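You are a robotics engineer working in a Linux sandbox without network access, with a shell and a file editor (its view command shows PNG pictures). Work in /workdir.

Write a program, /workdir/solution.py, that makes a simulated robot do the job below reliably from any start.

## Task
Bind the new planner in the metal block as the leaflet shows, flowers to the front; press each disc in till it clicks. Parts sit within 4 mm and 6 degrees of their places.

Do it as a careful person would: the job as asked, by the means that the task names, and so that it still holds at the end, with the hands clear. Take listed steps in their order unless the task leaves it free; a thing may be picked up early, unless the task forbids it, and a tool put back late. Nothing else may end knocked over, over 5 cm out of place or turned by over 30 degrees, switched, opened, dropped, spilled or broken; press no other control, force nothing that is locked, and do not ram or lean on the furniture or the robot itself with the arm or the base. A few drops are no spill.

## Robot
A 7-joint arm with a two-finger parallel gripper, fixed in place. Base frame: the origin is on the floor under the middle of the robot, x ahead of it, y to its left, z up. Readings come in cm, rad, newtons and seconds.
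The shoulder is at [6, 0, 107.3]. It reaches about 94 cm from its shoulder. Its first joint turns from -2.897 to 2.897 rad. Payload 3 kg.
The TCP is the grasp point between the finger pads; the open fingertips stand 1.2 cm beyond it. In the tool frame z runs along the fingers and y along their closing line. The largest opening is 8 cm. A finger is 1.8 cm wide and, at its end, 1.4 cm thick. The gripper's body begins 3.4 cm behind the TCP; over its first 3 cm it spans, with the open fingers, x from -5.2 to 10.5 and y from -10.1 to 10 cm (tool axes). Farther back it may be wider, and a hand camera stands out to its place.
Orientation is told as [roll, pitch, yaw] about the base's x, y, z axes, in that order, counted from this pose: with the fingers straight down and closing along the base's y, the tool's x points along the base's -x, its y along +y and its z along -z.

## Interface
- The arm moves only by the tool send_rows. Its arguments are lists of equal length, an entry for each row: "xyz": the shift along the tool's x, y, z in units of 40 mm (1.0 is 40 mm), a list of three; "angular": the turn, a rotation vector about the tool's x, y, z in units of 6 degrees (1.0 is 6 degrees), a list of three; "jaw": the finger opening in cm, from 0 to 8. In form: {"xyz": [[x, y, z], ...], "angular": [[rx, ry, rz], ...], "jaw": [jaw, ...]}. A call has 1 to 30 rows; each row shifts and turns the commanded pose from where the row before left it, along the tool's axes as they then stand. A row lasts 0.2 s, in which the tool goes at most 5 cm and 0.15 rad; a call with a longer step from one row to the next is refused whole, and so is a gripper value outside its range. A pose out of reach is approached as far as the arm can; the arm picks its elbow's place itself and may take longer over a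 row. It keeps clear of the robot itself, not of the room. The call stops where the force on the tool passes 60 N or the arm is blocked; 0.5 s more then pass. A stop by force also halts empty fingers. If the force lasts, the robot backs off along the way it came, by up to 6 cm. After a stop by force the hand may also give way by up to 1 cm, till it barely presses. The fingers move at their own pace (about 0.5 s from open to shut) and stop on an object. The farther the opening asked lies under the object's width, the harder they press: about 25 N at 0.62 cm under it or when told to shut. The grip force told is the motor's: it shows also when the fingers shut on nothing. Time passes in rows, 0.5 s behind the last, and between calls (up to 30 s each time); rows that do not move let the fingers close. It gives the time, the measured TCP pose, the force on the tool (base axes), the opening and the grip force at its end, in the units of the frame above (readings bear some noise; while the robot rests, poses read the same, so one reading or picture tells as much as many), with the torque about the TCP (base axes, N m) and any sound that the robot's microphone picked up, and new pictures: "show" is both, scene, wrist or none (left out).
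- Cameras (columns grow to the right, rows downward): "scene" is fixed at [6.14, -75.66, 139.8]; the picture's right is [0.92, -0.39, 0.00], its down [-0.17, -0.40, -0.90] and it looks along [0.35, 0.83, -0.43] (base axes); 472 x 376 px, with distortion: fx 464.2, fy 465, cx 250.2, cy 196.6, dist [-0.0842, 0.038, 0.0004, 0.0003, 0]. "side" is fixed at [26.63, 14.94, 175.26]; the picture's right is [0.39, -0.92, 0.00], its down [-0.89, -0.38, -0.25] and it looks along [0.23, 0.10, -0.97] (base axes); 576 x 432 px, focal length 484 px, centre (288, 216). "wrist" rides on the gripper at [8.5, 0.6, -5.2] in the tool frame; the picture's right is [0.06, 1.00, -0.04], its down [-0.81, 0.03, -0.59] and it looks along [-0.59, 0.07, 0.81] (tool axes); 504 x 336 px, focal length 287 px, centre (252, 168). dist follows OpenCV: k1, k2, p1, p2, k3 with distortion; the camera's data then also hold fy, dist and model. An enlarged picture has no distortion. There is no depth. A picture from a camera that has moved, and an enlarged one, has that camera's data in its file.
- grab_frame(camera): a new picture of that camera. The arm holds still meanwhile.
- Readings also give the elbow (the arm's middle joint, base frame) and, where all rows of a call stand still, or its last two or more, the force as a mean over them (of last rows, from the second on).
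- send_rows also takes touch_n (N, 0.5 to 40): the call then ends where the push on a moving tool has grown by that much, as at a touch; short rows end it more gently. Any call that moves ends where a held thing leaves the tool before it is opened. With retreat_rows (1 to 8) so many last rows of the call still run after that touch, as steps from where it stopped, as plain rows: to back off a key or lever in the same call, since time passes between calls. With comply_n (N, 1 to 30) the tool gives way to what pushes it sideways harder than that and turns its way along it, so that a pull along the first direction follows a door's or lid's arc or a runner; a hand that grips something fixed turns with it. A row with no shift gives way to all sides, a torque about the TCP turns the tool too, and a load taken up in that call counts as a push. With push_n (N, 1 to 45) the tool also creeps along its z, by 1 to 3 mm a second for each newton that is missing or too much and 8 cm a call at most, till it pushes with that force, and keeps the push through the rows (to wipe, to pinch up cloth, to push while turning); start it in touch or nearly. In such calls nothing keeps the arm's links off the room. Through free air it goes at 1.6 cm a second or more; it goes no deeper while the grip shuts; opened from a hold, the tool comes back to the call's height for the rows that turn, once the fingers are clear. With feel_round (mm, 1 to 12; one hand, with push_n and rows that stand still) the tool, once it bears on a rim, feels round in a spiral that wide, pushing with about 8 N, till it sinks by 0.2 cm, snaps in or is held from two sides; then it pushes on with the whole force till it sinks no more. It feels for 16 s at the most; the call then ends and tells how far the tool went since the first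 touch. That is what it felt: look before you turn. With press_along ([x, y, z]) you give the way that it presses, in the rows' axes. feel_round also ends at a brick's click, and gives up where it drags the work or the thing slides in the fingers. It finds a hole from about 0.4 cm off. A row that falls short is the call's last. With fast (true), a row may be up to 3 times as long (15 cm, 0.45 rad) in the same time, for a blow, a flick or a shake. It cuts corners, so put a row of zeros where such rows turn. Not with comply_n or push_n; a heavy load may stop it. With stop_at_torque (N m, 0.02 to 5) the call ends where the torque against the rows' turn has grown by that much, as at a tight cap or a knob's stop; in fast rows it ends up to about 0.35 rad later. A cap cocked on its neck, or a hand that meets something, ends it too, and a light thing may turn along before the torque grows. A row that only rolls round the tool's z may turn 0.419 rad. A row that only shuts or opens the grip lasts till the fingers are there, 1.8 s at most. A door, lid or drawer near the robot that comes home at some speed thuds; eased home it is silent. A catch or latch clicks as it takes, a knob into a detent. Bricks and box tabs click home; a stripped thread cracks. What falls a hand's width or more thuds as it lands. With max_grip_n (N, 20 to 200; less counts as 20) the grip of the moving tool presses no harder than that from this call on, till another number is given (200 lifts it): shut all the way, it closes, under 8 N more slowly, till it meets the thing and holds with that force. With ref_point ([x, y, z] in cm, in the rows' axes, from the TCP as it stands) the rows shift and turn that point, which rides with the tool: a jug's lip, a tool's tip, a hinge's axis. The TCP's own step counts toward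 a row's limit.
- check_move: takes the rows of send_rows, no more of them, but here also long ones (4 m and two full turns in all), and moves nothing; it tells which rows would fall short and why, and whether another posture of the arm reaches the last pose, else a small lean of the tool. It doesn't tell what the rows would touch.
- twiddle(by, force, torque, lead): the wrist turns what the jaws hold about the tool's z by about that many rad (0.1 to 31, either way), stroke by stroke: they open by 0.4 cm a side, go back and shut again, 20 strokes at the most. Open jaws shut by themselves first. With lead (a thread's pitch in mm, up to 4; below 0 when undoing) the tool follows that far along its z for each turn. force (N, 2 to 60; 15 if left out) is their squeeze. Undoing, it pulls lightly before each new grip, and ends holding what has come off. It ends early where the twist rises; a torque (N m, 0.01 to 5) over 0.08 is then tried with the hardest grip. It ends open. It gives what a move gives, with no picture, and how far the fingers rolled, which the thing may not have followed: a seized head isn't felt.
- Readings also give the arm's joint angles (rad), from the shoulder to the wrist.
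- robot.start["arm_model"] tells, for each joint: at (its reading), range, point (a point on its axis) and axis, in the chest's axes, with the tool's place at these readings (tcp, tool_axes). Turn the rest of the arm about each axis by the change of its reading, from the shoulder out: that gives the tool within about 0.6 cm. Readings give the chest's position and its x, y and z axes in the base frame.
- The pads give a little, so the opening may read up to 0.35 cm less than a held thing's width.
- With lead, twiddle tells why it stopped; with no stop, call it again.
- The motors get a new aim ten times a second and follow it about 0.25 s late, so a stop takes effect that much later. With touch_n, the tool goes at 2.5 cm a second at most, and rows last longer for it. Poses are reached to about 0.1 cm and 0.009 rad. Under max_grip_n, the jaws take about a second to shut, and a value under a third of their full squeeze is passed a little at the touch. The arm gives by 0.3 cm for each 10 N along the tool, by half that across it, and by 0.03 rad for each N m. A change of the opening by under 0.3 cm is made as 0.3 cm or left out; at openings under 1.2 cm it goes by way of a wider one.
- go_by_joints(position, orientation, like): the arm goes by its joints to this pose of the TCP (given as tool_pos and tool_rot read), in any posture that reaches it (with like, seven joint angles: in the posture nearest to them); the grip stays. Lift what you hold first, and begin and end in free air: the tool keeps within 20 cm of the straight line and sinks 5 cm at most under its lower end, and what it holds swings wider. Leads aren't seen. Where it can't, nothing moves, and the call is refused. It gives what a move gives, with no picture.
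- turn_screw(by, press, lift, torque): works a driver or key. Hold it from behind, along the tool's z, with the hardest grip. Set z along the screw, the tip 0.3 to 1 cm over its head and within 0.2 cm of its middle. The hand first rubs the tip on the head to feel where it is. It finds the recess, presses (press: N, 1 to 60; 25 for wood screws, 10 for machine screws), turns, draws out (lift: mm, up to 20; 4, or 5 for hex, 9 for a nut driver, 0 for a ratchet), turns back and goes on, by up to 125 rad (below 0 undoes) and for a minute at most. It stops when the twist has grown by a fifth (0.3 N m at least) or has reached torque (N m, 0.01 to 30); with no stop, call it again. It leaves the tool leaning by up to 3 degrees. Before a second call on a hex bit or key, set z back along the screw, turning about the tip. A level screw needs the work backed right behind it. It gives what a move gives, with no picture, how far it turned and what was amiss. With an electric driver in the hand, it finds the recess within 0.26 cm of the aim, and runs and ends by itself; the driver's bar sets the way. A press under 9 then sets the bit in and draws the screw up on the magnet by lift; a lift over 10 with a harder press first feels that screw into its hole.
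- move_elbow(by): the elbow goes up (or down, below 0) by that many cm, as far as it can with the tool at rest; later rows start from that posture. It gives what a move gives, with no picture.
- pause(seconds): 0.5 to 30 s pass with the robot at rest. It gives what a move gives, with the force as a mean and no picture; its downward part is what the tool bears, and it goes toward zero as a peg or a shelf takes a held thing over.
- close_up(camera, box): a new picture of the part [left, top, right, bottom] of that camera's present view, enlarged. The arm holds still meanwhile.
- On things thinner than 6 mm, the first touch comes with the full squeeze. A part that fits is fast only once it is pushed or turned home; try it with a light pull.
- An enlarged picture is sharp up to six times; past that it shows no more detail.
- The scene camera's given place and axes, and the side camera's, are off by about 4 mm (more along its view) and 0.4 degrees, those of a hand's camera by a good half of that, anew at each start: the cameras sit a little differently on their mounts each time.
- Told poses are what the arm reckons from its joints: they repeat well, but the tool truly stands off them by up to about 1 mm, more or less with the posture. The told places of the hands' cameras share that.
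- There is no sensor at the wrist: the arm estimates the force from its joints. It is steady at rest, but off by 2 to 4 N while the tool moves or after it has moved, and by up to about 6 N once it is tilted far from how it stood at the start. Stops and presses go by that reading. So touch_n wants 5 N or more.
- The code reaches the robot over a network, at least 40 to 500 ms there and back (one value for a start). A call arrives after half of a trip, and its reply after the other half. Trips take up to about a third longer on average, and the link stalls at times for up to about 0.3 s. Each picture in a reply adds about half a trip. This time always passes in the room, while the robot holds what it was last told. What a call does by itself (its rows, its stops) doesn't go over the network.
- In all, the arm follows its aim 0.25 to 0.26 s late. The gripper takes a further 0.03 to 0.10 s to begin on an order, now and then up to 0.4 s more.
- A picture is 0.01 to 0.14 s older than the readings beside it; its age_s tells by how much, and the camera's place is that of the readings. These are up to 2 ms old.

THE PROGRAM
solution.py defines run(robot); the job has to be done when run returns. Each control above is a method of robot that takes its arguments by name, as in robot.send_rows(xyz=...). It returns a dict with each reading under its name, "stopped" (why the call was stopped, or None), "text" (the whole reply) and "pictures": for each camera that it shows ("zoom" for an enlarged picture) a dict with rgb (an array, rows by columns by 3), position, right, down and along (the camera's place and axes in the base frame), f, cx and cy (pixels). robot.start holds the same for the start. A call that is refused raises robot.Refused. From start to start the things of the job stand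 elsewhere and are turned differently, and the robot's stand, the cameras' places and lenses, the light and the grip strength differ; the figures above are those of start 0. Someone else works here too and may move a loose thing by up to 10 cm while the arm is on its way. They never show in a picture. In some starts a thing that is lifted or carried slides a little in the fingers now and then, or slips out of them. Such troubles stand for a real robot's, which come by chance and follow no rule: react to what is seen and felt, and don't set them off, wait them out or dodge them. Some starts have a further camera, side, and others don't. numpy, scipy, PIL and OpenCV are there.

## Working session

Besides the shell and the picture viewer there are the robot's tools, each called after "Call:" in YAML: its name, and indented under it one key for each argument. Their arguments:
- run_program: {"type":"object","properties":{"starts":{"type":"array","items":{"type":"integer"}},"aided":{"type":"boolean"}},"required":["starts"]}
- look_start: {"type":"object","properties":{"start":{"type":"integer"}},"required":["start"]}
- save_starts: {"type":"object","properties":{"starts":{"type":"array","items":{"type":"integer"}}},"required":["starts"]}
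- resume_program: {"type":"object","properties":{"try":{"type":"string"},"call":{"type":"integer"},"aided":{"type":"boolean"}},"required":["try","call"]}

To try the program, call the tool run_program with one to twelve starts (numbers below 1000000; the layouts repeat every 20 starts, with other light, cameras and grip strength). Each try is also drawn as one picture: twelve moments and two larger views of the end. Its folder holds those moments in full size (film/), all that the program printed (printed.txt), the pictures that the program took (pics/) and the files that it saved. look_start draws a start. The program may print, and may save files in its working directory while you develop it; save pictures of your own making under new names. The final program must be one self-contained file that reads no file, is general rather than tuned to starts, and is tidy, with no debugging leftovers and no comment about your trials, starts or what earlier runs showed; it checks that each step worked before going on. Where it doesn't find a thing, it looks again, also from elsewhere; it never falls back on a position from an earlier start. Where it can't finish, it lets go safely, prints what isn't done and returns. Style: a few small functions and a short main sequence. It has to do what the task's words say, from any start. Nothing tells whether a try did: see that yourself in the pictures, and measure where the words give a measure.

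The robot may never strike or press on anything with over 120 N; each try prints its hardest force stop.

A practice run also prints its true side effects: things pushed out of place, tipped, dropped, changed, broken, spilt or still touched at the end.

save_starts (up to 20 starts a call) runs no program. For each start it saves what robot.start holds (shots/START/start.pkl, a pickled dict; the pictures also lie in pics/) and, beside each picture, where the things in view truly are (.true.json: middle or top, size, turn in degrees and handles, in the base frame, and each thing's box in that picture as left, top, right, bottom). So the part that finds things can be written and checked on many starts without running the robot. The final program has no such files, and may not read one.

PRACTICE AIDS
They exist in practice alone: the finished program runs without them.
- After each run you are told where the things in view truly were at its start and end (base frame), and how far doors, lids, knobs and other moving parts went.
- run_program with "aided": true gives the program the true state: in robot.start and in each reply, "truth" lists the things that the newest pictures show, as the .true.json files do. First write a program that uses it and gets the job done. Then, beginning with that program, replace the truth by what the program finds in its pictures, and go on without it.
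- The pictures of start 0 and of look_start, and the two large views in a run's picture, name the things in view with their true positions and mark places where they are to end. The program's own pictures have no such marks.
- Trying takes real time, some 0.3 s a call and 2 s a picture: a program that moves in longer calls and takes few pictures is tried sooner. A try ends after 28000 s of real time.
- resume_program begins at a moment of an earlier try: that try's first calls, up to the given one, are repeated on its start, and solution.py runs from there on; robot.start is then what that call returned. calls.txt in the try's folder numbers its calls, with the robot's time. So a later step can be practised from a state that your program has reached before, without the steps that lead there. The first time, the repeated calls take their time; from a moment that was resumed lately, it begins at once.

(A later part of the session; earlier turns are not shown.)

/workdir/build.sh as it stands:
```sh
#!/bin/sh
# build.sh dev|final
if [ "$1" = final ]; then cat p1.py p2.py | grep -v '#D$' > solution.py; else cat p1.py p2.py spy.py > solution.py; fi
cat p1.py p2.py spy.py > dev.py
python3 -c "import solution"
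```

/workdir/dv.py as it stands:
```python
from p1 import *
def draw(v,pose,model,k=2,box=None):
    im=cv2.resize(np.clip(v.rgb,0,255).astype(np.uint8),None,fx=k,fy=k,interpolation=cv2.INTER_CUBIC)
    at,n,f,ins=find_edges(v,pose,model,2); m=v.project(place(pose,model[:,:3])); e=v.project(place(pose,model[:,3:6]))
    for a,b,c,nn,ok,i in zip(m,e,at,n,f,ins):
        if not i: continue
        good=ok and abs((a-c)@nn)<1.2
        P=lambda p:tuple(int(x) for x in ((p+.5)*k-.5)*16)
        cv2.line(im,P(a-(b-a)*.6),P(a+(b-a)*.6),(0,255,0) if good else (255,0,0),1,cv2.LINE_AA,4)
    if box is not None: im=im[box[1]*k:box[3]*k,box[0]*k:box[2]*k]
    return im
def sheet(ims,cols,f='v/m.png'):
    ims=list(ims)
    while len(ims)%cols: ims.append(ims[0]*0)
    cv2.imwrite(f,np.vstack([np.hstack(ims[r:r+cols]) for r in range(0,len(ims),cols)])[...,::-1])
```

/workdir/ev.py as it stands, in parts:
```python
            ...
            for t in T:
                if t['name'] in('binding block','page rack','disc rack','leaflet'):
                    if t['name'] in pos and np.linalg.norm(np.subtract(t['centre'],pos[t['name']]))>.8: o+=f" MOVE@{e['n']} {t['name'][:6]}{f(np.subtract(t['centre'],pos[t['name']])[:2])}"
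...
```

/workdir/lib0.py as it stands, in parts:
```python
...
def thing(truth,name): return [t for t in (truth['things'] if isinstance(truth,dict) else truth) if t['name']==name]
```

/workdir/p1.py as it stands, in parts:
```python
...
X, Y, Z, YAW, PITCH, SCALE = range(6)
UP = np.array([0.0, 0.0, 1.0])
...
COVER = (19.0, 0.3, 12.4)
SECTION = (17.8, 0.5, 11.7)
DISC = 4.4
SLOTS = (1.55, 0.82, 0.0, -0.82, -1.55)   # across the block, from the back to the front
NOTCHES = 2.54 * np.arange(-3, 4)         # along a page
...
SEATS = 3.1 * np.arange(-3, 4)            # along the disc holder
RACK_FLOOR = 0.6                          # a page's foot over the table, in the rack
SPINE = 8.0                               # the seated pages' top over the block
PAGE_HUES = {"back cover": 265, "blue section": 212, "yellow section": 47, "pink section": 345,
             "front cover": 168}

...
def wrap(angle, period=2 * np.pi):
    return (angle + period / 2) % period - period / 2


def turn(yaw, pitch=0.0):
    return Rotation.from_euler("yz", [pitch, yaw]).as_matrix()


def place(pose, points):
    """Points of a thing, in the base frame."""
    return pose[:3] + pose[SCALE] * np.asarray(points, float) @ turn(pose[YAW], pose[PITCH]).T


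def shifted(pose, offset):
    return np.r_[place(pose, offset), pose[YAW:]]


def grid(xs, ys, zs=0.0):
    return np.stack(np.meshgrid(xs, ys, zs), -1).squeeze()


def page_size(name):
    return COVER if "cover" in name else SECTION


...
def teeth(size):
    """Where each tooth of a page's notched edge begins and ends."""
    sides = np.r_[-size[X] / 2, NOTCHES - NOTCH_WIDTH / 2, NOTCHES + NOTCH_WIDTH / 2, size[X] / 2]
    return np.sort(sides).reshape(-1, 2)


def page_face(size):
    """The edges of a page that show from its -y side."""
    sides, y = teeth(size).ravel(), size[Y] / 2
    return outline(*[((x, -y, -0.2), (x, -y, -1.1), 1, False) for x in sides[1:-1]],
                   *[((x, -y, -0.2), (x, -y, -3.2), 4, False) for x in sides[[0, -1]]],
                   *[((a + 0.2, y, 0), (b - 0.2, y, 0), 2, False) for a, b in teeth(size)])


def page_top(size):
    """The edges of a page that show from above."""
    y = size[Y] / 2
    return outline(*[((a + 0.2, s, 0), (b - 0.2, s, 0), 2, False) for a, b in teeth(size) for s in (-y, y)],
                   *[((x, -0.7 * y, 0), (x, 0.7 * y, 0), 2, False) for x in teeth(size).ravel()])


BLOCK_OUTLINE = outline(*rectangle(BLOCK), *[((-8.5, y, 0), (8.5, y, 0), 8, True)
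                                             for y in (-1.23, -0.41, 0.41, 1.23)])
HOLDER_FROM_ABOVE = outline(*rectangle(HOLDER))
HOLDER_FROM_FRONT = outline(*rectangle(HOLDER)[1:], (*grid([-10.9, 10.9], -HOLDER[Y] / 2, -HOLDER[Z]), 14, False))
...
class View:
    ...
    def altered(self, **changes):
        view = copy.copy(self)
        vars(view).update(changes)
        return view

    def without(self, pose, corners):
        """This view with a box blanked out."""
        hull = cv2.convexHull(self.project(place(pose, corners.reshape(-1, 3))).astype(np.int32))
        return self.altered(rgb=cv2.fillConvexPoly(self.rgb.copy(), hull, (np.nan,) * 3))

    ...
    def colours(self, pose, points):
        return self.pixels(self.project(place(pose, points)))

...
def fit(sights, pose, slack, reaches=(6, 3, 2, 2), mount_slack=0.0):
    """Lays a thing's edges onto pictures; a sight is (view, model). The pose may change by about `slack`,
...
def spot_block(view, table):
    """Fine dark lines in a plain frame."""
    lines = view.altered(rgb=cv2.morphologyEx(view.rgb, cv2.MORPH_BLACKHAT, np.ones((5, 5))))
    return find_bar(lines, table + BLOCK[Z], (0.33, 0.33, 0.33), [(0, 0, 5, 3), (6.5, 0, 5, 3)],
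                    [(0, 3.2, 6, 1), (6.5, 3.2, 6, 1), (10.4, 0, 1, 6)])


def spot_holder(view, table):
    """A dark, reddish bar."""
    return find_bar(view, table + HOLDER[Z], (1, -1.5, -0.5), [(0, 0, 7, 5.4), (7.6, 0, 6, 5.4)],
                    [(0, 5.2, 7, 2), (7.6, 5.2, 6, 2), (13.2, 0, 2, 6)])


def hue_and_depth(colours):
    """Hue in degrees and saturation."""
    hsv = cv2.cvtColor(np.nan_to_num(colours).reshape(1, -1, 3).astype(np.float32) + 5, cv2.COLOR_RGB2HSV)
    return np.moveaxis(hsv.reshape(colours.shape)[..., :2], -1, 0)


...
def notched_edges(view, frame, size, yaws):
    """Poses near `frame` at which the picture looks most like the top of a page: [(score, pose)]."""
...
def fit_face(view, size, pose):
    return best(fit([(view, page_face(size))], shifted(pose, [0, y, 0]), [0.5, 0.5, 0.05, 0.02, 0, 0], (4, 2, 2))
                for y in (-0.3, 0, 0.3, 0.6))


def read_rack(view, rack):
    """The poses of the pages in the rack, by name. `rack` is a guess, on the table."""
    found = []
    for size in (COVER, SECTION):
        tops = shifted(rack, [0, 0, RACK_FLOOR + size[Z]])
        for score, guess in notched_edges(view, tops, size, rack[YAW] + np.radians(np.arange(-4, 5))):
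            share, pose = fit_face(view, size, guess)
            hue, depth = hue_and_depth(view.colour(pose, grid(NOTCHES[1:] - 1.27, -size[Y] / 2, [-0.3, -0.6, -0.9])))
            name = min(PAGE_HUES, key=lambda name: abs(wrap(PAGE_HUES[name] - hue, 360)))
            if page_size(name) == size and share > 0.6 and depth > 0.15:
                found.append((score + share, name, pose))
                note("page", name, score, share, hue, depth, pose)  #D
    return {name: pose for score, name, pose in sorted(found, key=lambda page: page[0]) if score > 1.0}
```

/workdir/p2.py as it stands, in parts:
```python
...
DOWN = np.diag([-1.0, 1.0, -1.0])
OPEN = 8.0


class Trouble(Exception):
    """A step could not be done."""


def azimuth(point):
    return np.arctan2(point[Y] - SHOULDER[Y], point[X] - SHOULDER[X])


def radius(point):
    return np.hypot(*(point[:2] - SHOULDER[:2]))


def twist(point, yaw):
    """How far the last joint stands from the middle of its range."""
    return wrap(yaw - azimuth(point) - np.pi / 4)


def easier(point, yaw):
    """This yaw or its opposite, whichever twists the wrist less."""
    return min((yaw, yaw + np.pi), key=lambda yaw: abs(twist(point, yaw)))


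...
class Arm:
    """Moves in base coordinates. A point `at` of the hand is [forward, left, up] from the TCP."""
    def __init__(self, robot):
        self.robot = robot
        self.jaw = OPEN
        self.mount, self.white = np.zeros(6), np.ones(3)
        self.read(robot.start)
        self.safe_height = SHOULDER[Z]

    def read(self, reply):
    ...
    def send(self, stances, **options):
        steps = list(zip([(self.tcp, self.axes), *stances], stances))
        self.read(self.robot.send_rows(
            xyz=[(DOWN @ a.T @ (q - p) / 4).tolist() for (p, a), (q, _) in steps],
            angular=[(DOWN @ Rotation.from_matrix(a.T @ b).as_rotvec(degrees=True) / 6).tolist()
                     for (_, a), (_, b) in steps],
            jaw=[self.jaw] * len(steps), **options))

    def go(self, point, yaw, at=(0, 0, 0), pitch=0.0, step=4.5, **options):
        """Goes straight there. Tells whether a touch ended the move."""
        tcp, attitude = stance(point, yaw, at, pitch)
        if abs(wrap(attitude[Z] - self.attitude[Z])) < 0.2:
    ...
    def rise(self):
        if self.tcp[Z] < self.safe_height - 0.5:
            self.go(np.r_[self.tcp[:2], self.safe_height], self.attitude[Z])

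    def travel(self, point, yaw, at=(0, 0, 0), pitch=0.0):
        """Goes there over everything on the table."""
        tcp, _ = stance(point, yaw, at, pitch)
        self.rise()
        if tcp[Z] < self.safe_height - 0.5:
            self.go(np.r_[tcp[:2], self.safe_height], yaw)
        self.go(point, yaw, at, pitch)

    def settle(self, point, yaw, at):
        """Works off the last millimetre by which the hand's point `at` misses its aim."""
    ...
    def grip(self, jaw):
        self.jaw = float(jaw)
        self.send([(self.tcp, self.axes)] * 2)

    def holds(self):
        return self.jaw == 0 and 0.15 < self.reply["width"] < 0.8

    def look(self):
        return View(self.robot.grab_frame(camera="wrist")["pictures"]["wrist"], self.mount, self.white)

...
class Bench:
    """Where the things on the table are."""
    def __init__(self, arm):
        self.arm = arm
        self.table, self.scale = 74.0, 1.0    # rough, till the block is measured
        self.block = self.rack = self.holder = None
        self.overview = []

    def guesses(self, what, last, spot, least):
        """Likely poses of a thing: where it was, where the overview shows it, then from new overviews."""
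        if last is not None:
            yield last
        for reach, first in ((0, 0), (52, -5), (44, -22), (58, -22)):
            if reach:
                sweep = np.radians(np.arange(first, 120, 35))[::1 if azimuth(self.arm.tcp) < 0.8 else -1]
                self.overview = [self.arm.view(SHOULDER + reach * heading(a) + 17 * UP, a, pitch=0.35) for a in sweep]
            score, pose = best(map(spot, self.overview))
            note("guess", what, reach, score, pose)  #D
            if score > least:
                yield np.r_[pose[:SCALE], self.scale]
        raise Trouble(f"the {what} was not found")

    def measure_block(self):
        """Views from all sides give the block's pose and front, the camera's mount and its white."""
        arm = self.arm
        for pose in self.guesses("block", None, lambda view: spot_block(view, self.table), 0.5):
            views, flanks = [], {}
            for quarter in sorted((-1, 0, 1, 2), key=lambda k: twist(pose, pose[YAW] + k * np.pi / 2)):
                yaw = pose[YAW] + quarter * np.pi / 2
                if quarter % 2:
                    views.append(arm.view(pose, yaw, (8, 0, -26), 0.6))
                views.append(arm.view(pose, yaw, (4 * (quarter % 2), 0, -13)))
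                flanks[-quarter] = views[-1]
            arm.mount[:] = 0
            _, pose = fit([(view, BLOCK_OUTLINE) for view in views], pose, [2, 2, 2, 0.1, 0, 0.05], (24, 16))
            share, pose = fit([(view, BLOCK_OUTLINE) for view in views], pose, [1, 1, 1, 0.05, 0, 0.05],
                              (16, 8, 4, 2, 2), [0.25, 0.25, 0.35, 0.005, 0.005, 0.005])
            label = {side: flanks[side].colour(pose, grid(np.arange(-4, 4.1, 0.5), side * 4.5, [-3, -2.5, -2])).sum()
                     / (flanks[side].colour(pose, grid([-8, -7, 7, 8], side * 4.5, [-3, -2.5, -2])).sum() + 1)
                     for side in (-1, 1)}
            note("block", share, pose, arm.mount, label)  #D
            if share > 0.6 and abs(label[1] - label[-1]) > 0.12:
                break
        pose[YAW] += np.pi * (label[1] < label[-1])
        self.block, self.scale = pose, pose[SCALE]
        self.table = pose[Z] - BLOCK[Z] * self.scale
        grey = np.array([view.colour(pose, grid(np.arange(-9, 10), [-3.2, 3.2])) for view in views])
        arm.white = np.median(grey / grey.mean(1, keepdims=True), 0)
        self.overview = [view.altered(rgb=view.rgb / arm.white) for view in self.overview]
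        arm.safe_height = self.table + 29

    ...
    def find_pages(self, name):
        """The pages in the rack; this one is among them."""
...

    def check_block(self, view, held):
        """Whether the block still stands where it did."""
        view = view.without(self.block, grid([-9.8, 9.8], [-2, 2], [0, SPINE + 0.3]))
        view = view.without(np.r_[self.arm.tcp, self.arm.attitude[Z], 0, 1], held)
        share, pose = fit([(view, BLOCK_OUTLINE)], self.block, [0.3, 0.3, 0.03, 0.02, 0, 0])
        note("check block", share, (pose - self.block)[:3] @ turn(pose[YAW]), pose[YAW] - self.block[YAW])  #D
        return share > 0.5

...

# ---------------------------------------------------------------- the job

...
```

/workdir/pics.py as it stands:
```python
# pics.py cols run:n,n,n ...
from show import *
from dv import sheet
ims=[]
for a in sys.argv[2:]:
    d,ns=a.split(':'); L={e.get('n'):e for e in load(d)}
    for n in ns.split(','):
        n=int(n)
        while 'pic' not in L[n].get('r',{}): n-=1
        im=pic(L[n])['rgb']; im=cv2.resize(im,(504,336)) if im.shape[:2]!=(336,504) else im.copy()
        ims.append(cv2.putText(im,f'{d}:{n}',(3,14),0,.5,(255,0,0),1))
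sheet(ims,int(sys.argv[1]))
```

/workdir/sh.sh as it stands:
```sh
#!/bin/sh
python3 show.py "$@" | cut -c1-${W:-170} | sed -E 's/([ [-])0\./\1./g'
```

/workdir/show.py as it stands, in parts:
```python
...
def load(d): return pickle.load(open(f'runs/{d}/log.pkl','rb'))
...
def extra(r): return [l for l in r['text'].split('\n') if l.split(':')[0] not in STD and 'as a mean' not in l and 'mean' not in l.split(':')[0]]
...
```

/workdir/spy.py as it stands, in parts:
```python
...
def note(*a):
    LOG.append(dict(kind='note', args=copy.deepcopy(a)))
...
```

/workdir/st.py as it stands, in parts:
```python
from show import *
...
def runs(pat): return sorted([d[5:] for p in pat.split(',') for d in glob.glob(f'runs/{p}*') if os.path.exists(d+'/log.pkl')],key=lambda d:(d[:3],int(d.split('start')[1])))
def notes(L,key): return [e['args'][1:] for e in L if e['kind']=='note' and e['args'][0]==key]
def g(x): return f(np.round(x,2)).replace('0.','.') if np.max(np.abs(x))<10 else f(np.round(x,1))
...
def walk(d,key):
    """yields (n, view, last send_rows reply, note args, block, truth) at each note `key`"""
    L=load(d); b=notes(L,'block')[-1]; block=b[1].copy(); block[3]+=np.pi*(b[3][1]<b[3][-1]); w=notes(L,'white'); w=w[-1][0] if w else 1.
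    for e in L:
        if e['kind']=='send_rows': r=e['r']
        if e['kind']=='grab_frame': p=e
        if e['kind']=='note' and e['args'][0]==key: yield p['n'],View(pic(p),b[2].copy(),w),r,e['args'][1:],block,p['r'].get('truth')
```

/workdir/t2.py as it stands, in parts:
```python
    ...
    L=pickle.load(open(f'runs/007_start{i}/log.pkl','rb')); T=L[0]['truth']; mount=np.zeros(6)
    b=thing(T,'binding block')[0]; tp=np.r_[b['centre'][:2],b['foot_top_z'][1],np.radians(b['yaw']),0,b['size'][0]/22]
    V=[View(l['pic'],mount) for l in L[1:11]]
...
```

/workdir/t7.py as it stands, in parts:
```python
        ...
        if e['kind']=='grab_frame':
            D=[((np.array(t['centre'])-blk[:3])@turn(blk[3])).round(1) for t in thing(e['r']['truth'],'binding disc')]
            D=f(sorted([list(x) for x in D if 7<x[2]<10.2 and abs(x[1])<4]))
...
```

```bash
cd /workdir && python3 - <<'EOF'
s=open('p1.py').read()
a=s.index('def read_rack(')
s=s[:a]+'''def page_name(view, size, pose):
    """Which page has the colour of these teeth."""
    hue, depth = hue_and_depth(view.colour(pose, grid(NOTCHES[1:] - 1.27, -size[Y] / 2, [-0.3, -0.6, -0.9])))
    name = min(PAGE_HUES, key=lambda name: abs(wrap(PAGE_HUES[name] - hue, 360)))
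    return name if page_size(name) == size and depth > 0.15 else None


def shows_flowers(view, pose):
    hue, depth = hue_and_depth(view.colours(pose, grid(np.arange(-7, 7, 0.2), -COVER[Y] / 2, np.arange(-7, -2, 0.2))))
    note("flowers", np.mean((abs(hue - PAGE_HUES["front cover"]) > 50)[depth > 0]))  #D
    return np.mean((abs(hue - PAGE_HUES["front cover"]) > 50) & (depth > 0)) > 0.1


def read_rack(view, rack):
    """The poses of the pages in the rack, by name. `rack` is a guess, on the table."""
    found = []
    for size in (COVER, SECTION):
        tops = shifted(rack, [0, 0, RACK_FLOOR + size[Z]])
        for score, guess in notched_edges(view, tops, size, rack[YAW] + np.radians(np.arange(-4, 5))):
            share, pose = fit_face(view, size, guess)
            if share > 0.6 and score + share > 1.0:
                found.append((score + share, page_name(view, size, pose), pose))
                note("page", found[-1][1], score, share, pose)  #D
    return {name: pose for _, name, pose in sorted(found, key=lambda page: page[0]) if name}


def disc_colour(view, pose, least_red):
    """"gold" or "red" for a disc that stands across this pose, else None."""
    arc = np.radians(np.arange(-50, 51, 10))
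    rim = view.colour(pose, 0.49 * DISC * np.c_[0 * arc, np.sin(arc), np.cos(arc)])
    hue, depth = hue_and_depth(rim)
    if rim[0] > least_red and depth > 0.4:
        return "gold" if wrap(hue, 360) > 17 else "red"
'''
s=s.replace('''    """"gold" or "red" for a disc that stands across this pose, else None."""''','''    """The colour of the disc that stands across this pose, if one does."""''')
open('p1.py','w').write(s)

s=open('p2.py').read()
s=s.replace('''class Trouble(Exception):
    """A step could not be done."""
''','''class Mishap(Exception):
    """A step went wrong and may be tried again."""


class Trouble(Exception):
    """The job can't go on."""
''')
s=s.replace('''        self.jaw = OPEN
        self.mount''','''        self.jaw, self.holding = OPEN, False
        self.mount''')
s=s.replace('''            jaw=[self.jaw] * len(steps), **options))
''','''            jaw=[self.jaw] * len(steps), **options))
        if self.holding and self.reply["width"] < 0.1:
            self.holding = False
            raise Mishap("it slipped from the fingers")
''')
a=s.index('    def holds(self):'); b=s.index('    def look(self):')
s=s[:a]+'''    def pinch(self):
        """Shuts on a thin thing, the last of the way from rest so as not to strike it."""
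        self.grip(0.7)
        self.grip(0)
        if self.reply["stopped"]:
            self.grip(0)
        self.holding = 0.1 < self.reply["width"] < 0.8
        if not self.holding:
            self.grip(1.7)
            raise Mishap("the fingers missed it")

    def clicked(self):
        return any(sound in str(self.reply.get("heard")) for sound in ("snap", "click"))

'''+s[b:]
a=s.index('    def check_block('); b=s.index('# ---------------------------------------------------------------- the job')
s=s[:a]+'''    def check_block(self, yaw):
        """Makes sure that the block still stands where it did, with the hand at this yaw."""
        for guess in self.guesses("block", self.block, lambda view: spot_block(view, self.table), 0.3):
            guess = np.r_[guess[:2], self.block[Z], self.block[YAW] + wrap(guess[YAW] - self.block[YAW], np.pi), 0, self.scale]
            beside = shifted(guess, [0, -7 * abs(np.cos(yaw - guess[YAW])), 0])
            view = self.arm.view(beside, yaw, (5, 0, guess[Z] - self.arm.safe_height))
            view = view.without(guess, grid([-9.7, 9.7], [-1.9, 1.9], [0, SPINE + 0.2]))
            share, pose = fit([(view, BLOCK_OUTLINE)], guess, [0.5, 0.5, 0, 0.03, 0, 0], (8, 4, 2, 2))
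            note("check block", share, (pose - self.block)[:3] @ turn(pose[YAW]), pose[YAW] - self.block[YAW])  #D
            if share > 0.5:
                if np.abs(place(pose, BLOCK_OUTLINE[:, :3]) - place(self.block, BLOCK_OUTLINE[:, :3])).max() > 0.3:
                    self.block = pose
                return

    def find_discs(self):
        """The colour of the disc in each of the holder's seats."""
        for guess in self.guesses("disc holder", self.holder, lambda view: spot_holder(view, self.table), 0.45):
            yaw = easier(guess, guess[YAW] + np.pi / 2)
            guess[YAW] = yaw - np.pi / 2
            above, front = self.arm.view(guess, yaw, (8, 0, -28), 0.6), self.arm.view(guess, yaw, (4, 0, -17))
            _, pose = fit([(above, HOLDER_FROM_ABOVE)], guess, [2, 2, 0, 0.1, 0, 0], (16, 8, 4))
            share, pose = fit([(above, HOLDER_FROM_ABOVE), (front, HOLDER_FROM_FRONT)], pose, [1, 1, 0.3, 0.05, 0, 0])
            note("holder", share, pose)  #D
            if share > 0.6:
                self.holder = pose
                wood = above.colour(pose, grid(SEATS, -2.7))
                return {x: disc_colour(above, shifted(pose, [x, 0, DISC_RISE]), 1.2 * wood[0]) for x in SEATS}


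'''+'''# ---------------------------------------------------------------- pages

PAGE_GRIP = 0.7 * UP                      # a page's top, from the TCP
UPRIGHT_REACH = 79.5


def straddle(arm, top, yaw, at):
    """Lowers the open fingers round a thing till its top is at the hand's point `at`."""
    arm.go(top, yaw, -1.8 * UP)
    if arm.go(top, yaw, at, step=0.5, touch_n=8):
        raise Mishap("the fingers met something")


def reach_page(arm, bench, name):
    """The page's pose. A rack too far for the upright hand is drawn closer, and goes back with its last page."""
    for _ in range(3):
        arm.jaw = OPEN
        pages = bench.find_pages(name)
        page, handle = pages[name], min(pages.values(), key=radius)
        room = (UPRIGHT_REACH - 1 - max(map(radius, pages.values()))) / max(np.sin(azimuth(page) - page[YAW]), 0.6)
        distance = min(room, bench.rack_drawn)
        if radius(page) < UPRIGHT_REACH and (name != "front cover" or distance < 1.5):
            return page
        yaw = easier(handle, handle[YAW])
        arm.jaw = 2.4
        arm.travel(handle, yaw, -4 * UP)
        straddle(arm, handle, yaw, PAGE_GRIP)
        arm.grip(0.7)
        arm.go(shifted(handle, [0, distance + 0.5 * np.sign(distance), 0]), yaw, PAGE_GRIP, step=0.4, touch_n=15)
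        arm.grip(3.4)
        arm.rise()
        bench.rack_drawn -= distance
        bench.rack = shifted(bench.rack, [0, distance, 0])
    raise Mishap("the rack would not slide")


def take_page(arm, bench, name):
    """Lifts the page out of the rack. Returns its foot in the hand, and the hand's turn against the block."""
    size, block = page_size(name), bench.block
    rough = reach_page(arm, bench, name)
    front = arm.view(rough, rough[YAW] + np.pi / 2, (6, 0, -11))
    face_share, page = fit_face(front, size, rough)
    ways = [(taken, placed) for taken in (0, np.pi) for placed in (0, np.pi)]
    if name == "front cover":
        flowers = shows_flowers(front, page)
        ways = [(taken, placed) for taken, placed in ways if (taken == placed) == flowers]
    taken, placed = min(ways, key=lambda way: twist(page, page[YAW] + way[0]) ** 8 + twist(block, block[YAW] + way[1]) ** 8)
    arm.jaw = 2.4
    arm.travel(page, page[YAW] + taken, -7 * UP)
    share, page = fit([(front, page_face(size)), (arm.look(), page_top(size))], page, [0.5, 0.5, 0.2, 0.02, 0, 0], (4, 2, 2))
    note("edge", face_share, share, page)  #D
    if face_share < 0.6 or share < 0.25:
        raise Mishap("it was not where it had been seen")
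    yaw, drop = page[YAW] + taken, size[Z] * bench.scale * UP
    straddle(arm, page, yaw, PAGE_GRIP)
    arm.settle(page[:3] - drop, yaw, PAGE_GRIP - drop)
    arm.pinch()
    foot = (page[:3] - drop - arm.tcp) @ arm.axes * [1, 0, 1]
    arm.look()  #D
    arm.go(arm.tcp + 3.6 * UP, yaw, step=1)
    return foot, placed


def insert_page(arm, bench, slot, foot, placed):
    bench.check_block(bench.block[YAW] + placed)
    yaw = bench.block[YAW] + placed
    beside, mouth = place(bench.block, [[0, -3.2, 0], [0, slot, 0]])
    arm.travel(beside + 3 * UP, yaw, foot)
    arm.go(mouth + 2.2 * UP, yaw, foot, step=1)
    arm.settle(mouth + 2.2 * UP, yaw, foot)
    arm.look()  #D
    if not arm.go(mouth + 0.4 * UP, yaw, foot, step=0.2, touch_n=7):
        arm.settle(mouth + 0.4 * UP, yaw, foot)
        if not arm.go(mouth + (SPINE * bench.scale + 1.5 + foot[Z]) * UP, yaw, foot, step=0.2, touch_n=7):
            arm.release(1.5)
            arm.grip(4)
            return
    arm.look()  #D
    raise Trouble("a page did not enter its slot")


def page_is_seated(arm, bench, name, slot):
    size, home = page_size(name), shifted(bench.block, [0, slot, SPINE])
    arm.rise()
    arm.jaw = OPEN
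    view = arm.view(home, home[YAW] + np.pi / 2, (5, 0, -12))
    share, pose = fit([(view, page_face(size))], home, [0.3, 0.02, 0.3, 0, 0, 0], (3, 2, 2))
    note("seated", name, share, pose - home, page_name(view, size, pose))  #D
    return (share > 0.5 and np.linalg.norm(pose - home) < 0.4 and page_name(view, size, pose) == name
            and (name != "front cover" or shows_flowers(view, pose)))


def bind_page(arm, bench, name, slot):
    for _ in range(4):
        try:
            insert_page(arm, bench, slot, *take_page(arm, bench, name))
        except Mishap as mishap:
            print(f"The {name}: {mishap}.")
        if page_is_seated(arm, bench, name, slot):
            return
    raise Trouble(f"the {name} is not in its slot")


# ---------------------------------------------------------------- discs

DISC_GRIP = 0.6 * UP                      # a disc's top, from the TCP


def take_disc(arm, bench, colour):
    arm.rise()
    arm.jaw = OPEN
    seats = [x for x, found in bench.find_discs().items() if found == colour]
    note("seats", seats)  #D
    if not seats:
        raise Trouble(f"no {colour} disc is left in the holder")
    top, yaw = place(bench.holder, [seats[0], 0, DISC_RISE + DISC / 2]), bench.holder[YAW] + np.pi / 2
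    arm.jaw = 1.7
    arm.go(top, yaw, -6 * UP)
    share, _ = fit([(arm.look(), HOLDER_FROM_FRONT)], bench.holder, [0.2, 0.2, 0, 0.01, 0, 0], (3, 2))
    note("pre disc", share)  #D
    if share < 0.4:
        raise Mishap("the holder was not where it had been seen")
    straddle(arm, top, yaw, DISC_GRIP)
    arm.settle(top, yaw, DISC_GRIP)
    arm.pinch()
    arm.look()  #D
    arm.go(arm.tcp + 3 * UP, yaw, step=1)


def press(arm, point, yaw, at):
    """Presses straight down on `point` till it clicks, the disc yields in the fingers or the force is spent."""
    arm.go(point - 0.6 * UP, yaw, at, step=0.15, touch_n=8)
    lowest = arm.tcp[Z] - 0.4
    for _ in range(24):
        if arm.clicked() or arm.tcp[Z] < lowest or arm.reply["contact_force"][Z] > 48:
            break
        miss = point - arm.tcp - arm.axes @ at
        arm.send([(arm.tcp + np.r_[0.8 * miss[:2], -0.15], arm.axes)])
    clicked = arm.clicked()
    note("press", clicked, arm.tcp + arm.axes @ at - point, arm.reply["contact_force"])  #D
    for _ in range(6):
        if arm.reply["contact_force"][Z] > 5:
            miss = point - arm.tcp - arm.axes @ at
            arm.send([(arm.tcp + np.r_[0.8 * miss[:2], 0.03 * arm.reply["contact_force"][Z]], arm.axes)])
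    return clicked


def insert_disc(arm, bench, notch):
    bench.check_block(easier(bench.block, bench.block[YAW] + np.pi / 2))
    yaw = easier(bench.block, bench.block[YAW] + np.pi / 2)
    home, half = place(bench.block, [notch, 0, SPINE + DISC_RISE]), DISC / 2 * bench.scale * UP
    arm.travel(home + 3 * UP, yaw, DISC_GRIP - half)
    arm.settle(home + 3 * UP, yaw, DISC_GRIP - half)
    arm.look()  #D
    clicked = press(arm, home, yaw, DISC_GRIP - half)
    arm.release(1.0)
    arm.go(home + half + UP, yaw, FINGERTIPS, step=1)
    if not clicked:
        arm.grip(0)
        arm.settle(home + half + UP, yaw, FINGERTIPS)
        clicked = press(arm, home + half, yaw, FINGERTIPS)
    arm.go(home + 7 * UP, yaw)  #D
    arm.look()  #D
    if not clicked:
        raise Trouble("a disc did not click in")


def bind_disc(arm, bench, colour, notch):
    for _ in range(4):
        try:
            take_disc(arm, bench, colour)
            return insert_disc(arm, bench, notch)
        except Mishap as mishap:
            print(f"A {colour} disc: {mishap}.")
    raise Trouble(f"a {colour} disc is not in its notch")


def run(robot):
    arm = Arm(robot)
    bench = Bench(arm)
    try:
        bench.measure_block()
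        for name, slot in zip(PAGE_HUES, SLOTS):
            note("PAGE", name)  #D
            bind_page(arm, bench, name, slot)
        for colour, notches in (("gold", NOTCHES[0::2]), ("red", NOTCHES[1::2])):
            for notch in notches:
                note("DISC", colour, notch)  #D
                bind_disc(arm, bench, colour, notch)
    except Trouble as trouble:
        print("Not finished:", trouble)
    arm.rise()
    arm.view(bench.block, easier(bench.block, bench.block[YAW] + np.pi / 2), (8, 0, -28), 0.6)  #D
'''
s=s.replace('''    def clicked(self):''','''    def release(self, jaw):
        self.holding = False
        self.grip(jaw)

    def clicked(self):''')
s=s.replace('''        self.overview = []
''','''        self.rack_drawn = 0.0
        self.overview = []
''')
s=s.replace('''        self.overview = [view.altered(rgb=view.rgb / arm.white)''','''        note("white", arm.white)  #D
        self.overview = [view.altered(rgb=view.rgb / arm.white)''')
s=s.replace("((0, 0), (52, -5), (44, -22), (58, -22))","((0, 0), (52, -5), (58, -22))")
s=s.replace('''            if score > least:
''','''            if score > least and radius(pose) > 42:
''')
open('p2.py','w').write(s)
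s=open('p1.py').read()
s=s.replace('''RACK_FLOOR = 0.6 ''','''DISC_RISE = 0.9                           # a seated disc's middle over the holder or the pages
RACK_FLOOR = 0.6 ''')
open('p1.py','w').write(s)
s=open('p2.py').read()
s=s.replace('''OPEN = 8.0
''','''FINGERTIPS = -1.2 * UP
OPEN = 8.0
''')
open('p2.py','w').write(s)
EOF
./build.sh dev; cat > res.py <<'EOF'
# judge runs from the last truth
from st import *
from lib0 import thing
def judge(T):
    b=thing(T,'binding block')
    if not b: return 'no block'
    b=b[0]; return b
for d in runs(sys.argv[1]):
    L=load(d); B=notes(L,'block'); txt=open(f'runs/{d}/printed.txt').read().strip().replace('\n',' / ')[-260:]
    Ts=[e['r']['truth'] for e in L if e.get('r',{}).get('truth')]
    last=[e for e in L if e['kind']=='send_rows'][-1]; stops=[l for l in extra(last['r']) if 'stops' in l or 'hardest' in l]
    o=f"{d} t{last['r']['t']:.0f}"
    if Ts:
        T=Ts[-1]; b=thing(T,'binding block')[0]; blk=B[-1][1]; s=blk[5]; yaw=blk[3]+np.pi*(abs(wrap(blk[3]-np.radians(b['yaw'])))>1.5)
        c=np.r_[b['centre'][:2],b['foot_top_z'][1]]; loc=lambda t:(np.array(t['centre'])-c)@turn(yaw)
        pe=[np.linalg.norm(loc(thing(T,n)[0])-s*np.array([0,y,8-page_size(n)[2]/2])) if thing(T,n) else 99 for n,y in zip(PAGE_HUES,SLOTS)]
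        D=[loc(t) for t in thing(T,'binding disc')] or [np.ones(3)*99]
        de=[min(np.linalg.norm(x-s*np.array([n,0,8.9])) for x in D) for n in NOTCHES]
        fl=thing(T,'front cover') and abs(wrap(thing(T,'front cover')[0]['yaw']-b['yaw'],360))<6
        o+=f" {'OK ' if max(pe+de)<.38 and fl else 'BAD'} p{g(max(pe))} d{g(max(de))}"
    P=notes(L,'press'); o+=' F'+','.join(f"{a[2][2]:.0f}{'' if a[0] else '!'}" for a in P if a[2][2]>5 or not a[0])
    m=lambda k,i=0:g(min([a[i] for a in notes(L,k)],default=0))
    o+=f" blk{m('block')} chk{m('check block')}/{g(max([np.abs(a[1]).max() for a in notes(L,'check block')],default=0))} face{m('edge')} edge{m('edge',1)} seat{m('seated',1)}/{g(max([np.linalg.norm(a[2]) for a in notes(L,'seated')],default=0))} hold{m('holder')} pre{m('pre disc')}"
    print(o,*stops,txt)
EOF
```

```text
(no output)
```

Call:
run_program:
  starts: [1,6,7,10,11,12,13,16]
  aided: true

```text
start 1: the program ran to its end; ended at 147 s after 102 calls; force stops 0; side effects: bind autumn is still touched; picture: runs/012_start1/film.png
truly, at the start (base frame, cm): binding block middle [55.2, 35.2, 75.7], turned 113.0 degrees; front cover middle [30.8, 53.2, 79.8], turned -59.0 degrees; pink section middle [40.8, 59.2, 79.5], turned 121.0 degrees; yellow section middle [37.5, 57.2, 79.5], turned 121.0 degrees; blue section middle [27.7, 51.3, 79.5], turned 121.0 degrees; back cover middle [34.1, 55.2, 79.8], turned -59.0 degrees; binding disc middle [55.5, 1.4, 75.9], turned 104.0 degrees; binding disc middle [53.7, 7.1, 75.9], turned -75.0 degrees; binding disc middle [51.3, 15.7, 75.9], turned -75.0 degrees; binding disc middle [54.7, 4.3, 75.9], turned -73.0 degrees; binding disc middle [50.5, 18.5, 75.9], turned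 106.0 degrees; binding disc middle [52.2, 12.8, 75.9], turned -75.0 degrees; binding disc middle [52.9, 10.0, 75.9], turned -75.0 degrees; disc rack middle [53.0, 10.0, 74.2], turned -75.0 degrees
truly, at the end (base frame, cm): binding block middle [55.2, 35.2, 75.7], turned 113.0 degrees; front cover middle [30.8, 53.2, 79.8], turned -59.0 degrees; pink section middle [40.8, 59.2, 79.5], turned 121.0 degrees; yellow section middle [37.5, 57.2, 79.5], turned 121.0 degrees; blue section middle [58.9, 36.2, 102.3], turned 23.0 degrees; back cover middle [53.8, 34.6, 79.8], turned -67.0 degrees; binding disc middle [55.5, 1.4, 75.9], turned 104.0 degrees; binding disc middle [53.7, 7.1, 75.9], turned -75.0 degrees; binding disc middle [51.3, 15.7, 75.9], turned -75.0 degrees; binding disc middle [54.7, 4.3, 75.9], turned -73.0 degrees; binding disc middle [50.5, 18.5, 75.9], turned 106.0 degrees; binding disc middle [52.2, 12.8, 75.9], turned -75.0 degrees; binding disc middle [52.9, 10.0, 75.9], turned -75.0 degrees; leaflet middle [72.0, 56.6, 87.5], turned -55.0 degrees; disc rack middle [53.0, 10.0, 74.2], turned -75.0 degrees
Not finished: a page did not enter its slot

start 6: the program ran to its end; ended at 434 s after 291 calls; force stops 0; side effects: none; picture: runs/012_start6/film.png
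truly, at the start (base frame, cm): binding block middle [65.0, 3.2, 75.7], turned 73.0 degrees; front cover middle [79.2, 27.4, 79.8], turned -105.0 degrees; pink section middle [83.0, 26.4, 79.5], turned -105.0 degrees; yellow section middle [71.8, 29.4, 79.5], turned 75.0 degrees; blue section middle [86.8, 25.4, 79.5], turned -105.0 degrees; back cover middle [75.4, 28.4, 79.8], turned -105.0 degrees; binding disc middle [66.3, -22.9, 75.9], turned 87.0 degrees; binding disc middle [65.6, -34.9, 75.9], turned 87.0 degrees; binding disc middle [65.2, -40.9, 75.9], turned 87.0 degrees; binding disc middle [65.4, -37.9, 75.9], turned 87.0 degrees; binding disc middle [66.1, -25.9, 75.9], turned 87.0 degrees; binding disc middle [65.9, -28.9, 75.9], turned 87.0 degrees; binding disc middle [65.7, -31.9, 75.9], turned 87.0 degrees
truly, at the end (base frame, cm): binding block middle [65.0, 3.2, 75.7], turned 73.0 degrees; front cover middle [66.5, 2.8, 79.8], turned 73.0 degrees; pink section middle [65.7, 3.0, 80.2], turned -107.0 degrees; yellow section middle [64.9, 3.3, 80.2], turned 73.0 degrees; blue section middle [64.2, 3.5, 80.2], turned -107.0 degrees; back cover middle [63.5, 3.7, 79.8], turned -107.0 degrees; binding disc middle [62.8, -3.8, 86.8], turned 74.0 degrees; binding disc middle [65.5, -34.7, 75.9], turned 87.0 degrees; binding disc middle [65.2, -40.9, 75.8], turned 87.0 degrees; binding disc middle [65.3, -37.7, 75.9], turned 87.0 degrees; binding disc middle [64.2, 0.9, 86.8], turned 74.0 degrees; binding disc middle [65.8, -28.5, 75.9], turned 87.0 degrees; binding disc middle [65.7, -31.9, 75.8], turned 87.0 degrees; leaflet middle [99.7, -11.8, 86.4], turned -83.0 degrees; page rack middle [78.2, 27.7, 74.9], turned -104.0 degrees
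Not finished: no gold disc is left in the holder

start 7: the program ran to its end; ended at 105 s after 64 calls; force stops 0; side effects: bind back is still touched; picture: runs/012_start7/film.png
truly, at the start (base frame, cm): binding block middle [20.1, 47.7, 75.5], turned 142.0 degrees; front cover middle [-3.7, 77.3, 79.5], turned -40.0 degrees; pink section middle [1.2, 83.1, 79.2], turned 140.0 degrees; yellow section middle [-1.3, 80.2, 79.2], turned 140.0 degrees; blue section middle [-8.5, 71.6, 79.2], turned 140.0 degrees; back cover middle [-6.2, 74.4, 79.5], turned -40.0 degrees; binding disc middle [41.9, 31.0, 75.7], turned 102.0 degrees; binding disc middle [39.6, 42.4, 75.7], turned -78.0 degrees; binding disc middle [41.3, 33.8, 75.7], turned 102.0 degrees; binding disc middle [39.0, 45.2, 75.7], turned 102.0 degrees; binding disc middle [40.7, 36.7, 75.7], turned 104.0 degrees; binding disc middle [40.2, 39.5, 75.7], turned -78.0 degrees; binding disc middle [38.4, 48.1, 75.7], turned -78.0 degrees; disc rack middle [40.2, 39.5, 74.0], turned -78.0 degrees
truly, at the end (base frame, cm): binding block middle [20.1, 47.7, 75.5], turned 142.0 degrees; front cover middle [-3.7, 77.3, 79.5], turned -40.0 degrees; pink section middle [1.2, 83.1, 79.2], turned 140.0 degrees; yellow section middle [-1.3, 80.2, 79.2], turned 140.0 degrees; blue section middle [-8.5, 71.6, 79.2], turned 140.0 degrees; back cover middle [23.3, 51.8, 101.1], turned -127.0 degrees; binding disc middle [41.9, 31.0, 75.7], turned 102.0 degrees; binding disc middle [39.6, 42.4, 75.7], turned -78.0 degrees; binding disc middle [41.3, 33.8, 75.7], turned 102.0 degrees; binding disc middle [39.0, 45.2, 75.7], turned 102.0 degrees; binding disc middle [40.7, 36.7, 75.7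], turned 104.0 degrees; binding disc middle [40.2, 39.5, 75.7], turned -78.0 degrees; binding disc middle [38.4, 48.1, 75.7], turned -78.0 degrees; disc rack middle [40.2, 39.5, 74.0], turned -78.0 degrees; leaflet middle [35.5, 86.7, 87.2], turned -24.0 degrees
Not finished: a page did not enter its slot

start 10: the program ran to its end; ended at 656 s after 457 calls; force stops 0; side effects: none; picture: runs/012_start10/film.png
truly, at the start (base frame, cm): binding block middle [50.9, 48.6, 77.0], turned 7.0 degrees; front cover middle [36.7, 68.9, 81.5], turned -59.0 degrees; pink section middle [44.0, 73.3, 81.1], turned 121.0 degrees; yellow section middle [40.4, 71.1, 81.1], turned -59.0 degrees; blue section middle [29.6, 64.7, 81.1], turned -59.0 degrees; back cover middle [33.2, 66.9, 81.5], turned -59.0 degrees; binding disc middle [69.2, 45.4, 77.2], turned -69.0 degrees; binding disc middle [73.8, 33.3, 77.2], turned -69.0 degrees; binding disc middle [70.3, 42.3, 77.2], turned -69.0 degrees; binding disc middle [75.0, 30.2, 77.2], turned -69.0 degrees; binding disc middle [71.5, 39.3, 77.2], turned -69.0 degrees; binding disc middle [76.1, 27.2, 77.2], turned -70.0 degrees; binding disc middle [72.7, 36.3, 77.2], turned -69.0 degrees
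truly, at the end (base frame, cm): binding block middle [50.9, 48.6, 77.0], turned 7.0 degrees; front cover middle [51.1, 47.0, 81.5], turned 7.0 degrees; pink section middle [51.0, 47.8, 81.9], turned 7.0 degrees; yellow section middle [50.9, 48.6, 81.9], turned -173.0 degrees; blue section middle [50.8, 49.4, 81.9], turned -173.0 degrees; back cover middle [50.7, 50.2, 81.5], turned -173.0 degrees; binding disc middle [43.0, 47.6, 88.9], turned 7.0 degrees; binding disc middle [45.6, 47.9, 88.9], turned 7.0 degrees; binding disc middle [48.3, 48.2, 88.9], turned 7.0 degrees; binding disc middle [50.9, 48.6, 88.9], turned 7.0 degrees; binding disc middle [53.5, 48.9, 88.9], turned 7.0 degrees; binding disc middle [56.2, 49.2, 88.9], turned 7.0 degrees; binding disc middle [58.8, 49.5, 88.9], turned 7.0 degrees; page rack middle [36.4, 68.9, 76.2], turned -60.0 degrees; leaflet middle [72.4, 72.8, 86.9], turned -56.0 degrees
A gold disc: the fingers missed it.

start 11: the program ran to its end; ended at 101 s after 70 calls; force stops 0; side effects: bind back is still touched; picture: runs/012_start11/film.png
truly, at the start (base frame, cm): binding block middle [51.2, 44.7, 76.9], turned -42.0 degrees; front cover middle [25.6, 60.4, 81.2], turned -63.0 degrees; pink section middle [33.0, 64.2, 80.9], turned 117.0 degrees; yellow section middle [18.5, 56.8, 80.9], turned 117.0 degrees; blue section middle [29.4, 62.4, 80.9], turned 117.0 degrees; back cover middle [22.0, 58.6, 81.2], turned -63.0 degrees; binding disc middle [46.5, 23.3, 77.1], turned -44.0 degrees; binding disc middle [55.6, 14.5, 77.1], turned -44.0 degrees; binding disc middle [48.8, 21.1, 77.1], turned -44.0 degrees; binding disc middle [53.3, 16.7, 77.1], turned -44.0 degrees; binding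 disc middle [51.1, 18.9, 77.1], turned -44.0 degrees; binding disc middle [60.1, 10.1, 77.1], turned -44.0 degrees; binding disc middle [57.9, 12.3, 77.1], turned -45.0 degrees; disc rack middle [53.4, 16.8, 75.2], turned -44.0 degrees
truly, at the end (base frame, cm): binding block middle [51.2, 44.7, 76.9], turned -42.0 degrees; front cover middle [25.6, 60.4, 81.2], turned -63.0 degrees; pink section middle [33.0, 64.2, 80.9], turned 117.0 degrees; yellow section middle [18.5, 56.8, 80.9], turned 117.0 degrees; blue section middle [29.4, 62.4, 80.9], turned 117.0 degrees; back cover middle [52.2, 46.5, 103.1], turned -132.0 degrees; binding disc middle [46.5, 23.3, 77.1], turned -44.0 degrees; binding disc middle [55.6, 14.5, 77.1], turned -44.0 degrees; binding disc middle [48.8, 21.1, 77.1], turned -44.0 degrees; binding disc middle [53.3, 16.7, 77.1], turned -44.0 degrees; binding disc middle [51.1, 18.9, 77.1], turned -44.0 degrees; binding disc middle [60.1, 10.1, 77.1], turned -44.0 degrees; binding disc middle [57.9, 12.3, 77.1], turned -45.0 degrees; leaflet middle [77.6, 56.2, 87.4], turned -37.0 degrees; page rack middle [25.7, 60.5, 76.0], turned -63.0 degrees
Not finished: a page did not enter its slot

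start 12: the program ran to its end; ended at 592 s after 472 calls; force stops 0; side effects: none; picture: runs/012_start12/film.png
truly, at the start (base frame, cm): binding block middle [38.3, 55.2, 77.0], turned 53.0 degrees; front cover middle [16.4, 72.4, 81.1], turned -50.0 degrees; pink section middle [19.4, 74.9, 80.8], turned -50.0 degrees; yellow section middle [10.6, 67.5, 80.8], turned 130.0 degrees; blue section middle [22.3, 77.4, 80.8], turned -50.0 degrees; back cover middle [13.4, 69.9, 81.1], turned -50.0 degrees; binding disc middle [57.0, 46.0, 77.2], turned 114.0 degrees; binding disc middle [60.5, 37.8, 77.2], turned 111.0 degrees; binding disc middle [58.1, 43.3, 77.2], turned 114.0 degrees; binding disc middle [61.7, 35.1, 77.2], turned -66.0 degrees; binding disc middle [64.1, 29.6, 77.2], turned -66.0 degrees; binding disc middle [59.3, 40.5, 77.2], turned -66.0 degrees; binding disc middle [62.9, 32.4, 77.2], turned -66.0 degrees; page rack middle [16.4, 72.4, 76.2], turned -50.0 degrees
truly, at the end (base frame, cm): binding block middle [38.3, 55.2, 77.0], turned 53.0 degrees; front cover middle [39.6, 54.2, 81.1], turned 53.0 degrees; pink section middle [38.9, 54.7, 81.4], turned -127.0 degrees; yellow section middle [38.2, 55.1, 81.4], turned 53.0 degrees; blue section middle [37.6, 55.7, 81.4], turned -127.0 degrees; back cover middle [37.0, 56.1, 81.1], turned -127.0 degrees; binding disc middle [33.8, 49.3, 87.9], turned -127.0 degrees; binding disc middle [38.2, 55.1, 87.9], turned -127.0 degrees; binding disc middle [36.8, 53.2, 87.9], turned -127.0 degrees; binding disc middle [41.2, 59.0, 87.9], turned 53.0 degrees; binding disc middle [42.6, 61.0, 87.9], turned 53.0 degrees; binding disc middle [35.3, 51.2, 87.9], turned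 53.0 degrees; binding disc middle [39.7, 57.1, 87.9], turned 53.0 degrees; page rack middle [16.5, 72.5, 76.2], turned -51.0 degrees; leaflet middle [65.3, 67.8, 87.4], turned -33.0 degrees

start 13: the program ran to its end; ended at 232 s after 124 calls; force stops 0; side effects: bind autumn is still touched; picture: runs/012_start13/film.png
truly, at the start (base frame, cm): binding block middle [73.4, 21.4, 76.6], turned 105.0 degrees; front cover middle [66.2, 48.3, 80.6], turned -85.0 degrees; pink section middle [69.9, 48.7, 80.3], turned -85.0 degrees; yellow section middle [58.8, 47.7, 80.3], turned 95.0 degrees; blue section middle [73.6, 49.0, 80.3], turned -85.0 degrees; back cover middle [62.4, 48.0, 80.6], turned -85.0 degrees; binding disc middle [72.7, -5.5, 76.8], turned 134.0 degrees; binding disc middle [68.7, -1.4, 76.8], turned 134.0 degrees; binding disc middle [64.7, 2.7, 76.8], turned 134.0 degrees; binding disc middle [62.7, 4.8, 76.8], turned 134.0 degrees; binding disc middle [66.7, 0.6, 76.8], turned 134.0 degrees; binding disc middle [74.7, -7.6, 76.8], turned 134.0 degrees; binding disc middle [70.7, -3.5, 76.8], turned -47.0 degrees; disc rack middle [68.7, -1.4, 75.2], turned -46.0 degrees
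truly, at the end (base frame, cm): binding block middle [73.4, 21.4, 76.6], turned 105.0 degrees; front cover middle [61.0, 47.8, 80.6], turned -84.0 degrees; pink section middle [64.8, 48.2, 80.3], turned -84.0 degrees; yellow section middle [53.5, 47.1, 80.3], turned 96.0 degrees; blue section middle [72.3, 20.9, 103.6], turned -164.0 degrees; back cover middle [72.0, 21.0, 80.6], turned -75.0 degrees; binding disc middle [72.7, -5.5, 76.8], turned 134.0 degrees; binding disc middle [68.7, -1.4, 76.8], turned 134.0 degrees; binding disc middle [64.7, 2.7, 76.8], turned 134.0 degrees; binding disc middle [62.7, 4.8, 76.8], turned 134.0 degrees; binding disc middle [66.7, 0.6, 76.8], turned 134.0 degrees; binding disc middle [74.7, -7.6, 76.8], turned 134.0 degrees; binding disc middle [70.7, -3.5, 76.8], turned -47.0 degrees; leaflet middle [94.3, 34.5, 86.6], turned -72.0 degrees; disc rack middle [68.7, -1.4, 75.2], turned -46.0 degrees; page rack middle [61.1, 47.8, 75.9], turned -84.0 degrees
Not finished: the block was not found

start 16: the program ran to its end; ended at 615 s after 447 calls; force stops 1, the hardest at 60 N; side effects: none; picture: runs/012_start16/film.png
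truly, at the start (base frame, cm): binding block middle [33.9, 42.4, 76.5], turned 90.0 degrees; front cover middle [8.3, 62.7, 80.6], turned -56.0 degrees; pink section middle [14.8, 67.2, 80.3], turned 124.0 degrees; yellow section middle [11.6, 65.0, 80.3], turned -56.0 degrees; blue section middle [2.0, 58.4, 80.3], turned -56.0 degrees; back cover middle [5.1, 60.5, 80.6], turned -56.0 degrees; binding disc middle [54.1, 27.0, 76.7], turned -42.0 degrees; binding disc middle [56.4, 25.0, 76.7], turned -42.0 degrees; binding disc middle [47.5, 33.0, 76.7], turned 140.0 degrees; binding disc middle [45.3, 35.0, 76.7], turned -42.0 degrees; binding disc middle [58.6, 23.0, 76.7], turned -42.0 degrees; binding disc middle [49.7, 31.0, 76.7], turned -42.0 degrees; binding disc middle [51.9, 29.0, 76.7], turned 138.0 degrees; page rack middle [8.4, 62.8, 75.7], turned -56.0 degrees
truly, at the end (base frame, cm): binding block middle [33.9, 42.4, 76.5], turned 90.0 degrees; front cover middle [35.4, 42.4, 80.6], turned 90.0 degrees; pink section middle [34.7, 42.3, 81.0], turned 90.0 degrees; yellow section middle [33.8, 42.3, 81.0], turned -90.0 degrees; blue section middle [33.1, 42.3, 81.0], turned -90.0 degrees; back cover middle [32.3, 42.3, 80.6], turned -90.0 degrees; binding disc middle [33.8, 44.8, 87.5], turned 90.0 degrees; binding disc middle [33.8, 47.2, 87.5], turned 90.0 degrees; binding disc middle [33.8, 35.0, 87.5], turned -90.0 degrees; binding disc middle [33.8, 37.4, 87.5], turned 90.0 degrees; binding disc middle [33.8, 49.7, 87.5], turned 91.0 degrees; binding disc middle [33.8, 42.3, 87.5], turned 90.0 degrees; binding disc middle [33.8, 39.9, 87.5], turned -90.0 degrees; leaflet middle [50.2, 62.3, 87.3], turned -55.0 degrees; page rack middle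 [8.3, 62.7, 75.7], turned -56.0 degrees; disc rack middle [52.1, 28.9, 74.9], turned -42.0 degrees
```

```bash
cd /workdir
python3 res.py 012; python3 ev.py 012
```

```text
012_start1 t147 BAD p31.1 d25.8 F blk.82 chk.65/.24 face.89 edge.63 seat.71/.16 hold0 pre0 Not finished: a page did not enter its slot
012_start6 t434 BAD p.14 d9.89 F blk.92 chk1./.17 face.68 edge.52 seat.53/.17 hold.77 pre.97 Not finished: no gold disc is left in the holder
012_start7 t105 BAD p39.8 d26.5 F blk1. chk.92/.91 face.82 edge.74 seat0/0 hold0 pre0 Not finished: a page did not enter its slot
012_start10 t656 OK  p.08 d.09 F12,16 blk.89 chk.65/.2 face.82 edge.71 seat.87/.16 hold.73 pre.84 A gold disc: the fingers missed it.
012_start11 t101 BAD p34.9 d28.9 F blk.82 chk.96/.69 face.84 edge.68 seat0/0 hold0 pre0 Not finished: a page did not enter its slot
012_start12 t592 OK  p.16 d.15 F15,23,37,15,25,24 blk.82 chk1./.09 face.84 edge.66 seat.89/.14 hold.88 pre1. 
012_start13 t231 BAD p32.5 d27.1 F blk.98 chk.1/16.3 face.84 edge.47 seat.95/.06 hold0 pre0 Not finished: the block was not found
012_start16 t615 OK  p.15 d.18 F14,12,15,15 blk.92 chk.75/.11 face.76 edge.54 seat.92/.22 hold.96 pre.8 stops so far: 1, the hardest at 60 N 
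012_start1: |ba |bl Not finished: a page did not enter its slot

012_start6: |ba |bl MOVE@76 page r[-7. 1.8] |ye |pi |fr MOVE@196 page r[6.4 -1.7] slide@212[0.2 0.1]t0 |go |go |go Not finished: no gold disc is left in the holder

012_start7: |ba Not finished: a page did not enter its slot

012_start10: |ba |bl |ye |pi MOVE@167 page r[-3.5 -2.1] |fr MOVE@211 page r[3.1 1.9] slide@228[0. -0.5]t0 slide@233[0.1 -0.6]t0 |go |go |go slide@318[0. 0.] |go |re |re |re A gold disc: the fingers missed it.

012_start11: |ba Not finished: a page did not enter its slot

012_start12: |ba |bl |ye |pi |fr |go |go |go |go |re |re |re 
012_start13: |ba |bl MOVE@82 page r[-4.8 -0.5] Not finished: the block was not found

012_start16: |ba |bl |ye |pi |fr |go |go |go |go |re |re |re 
```

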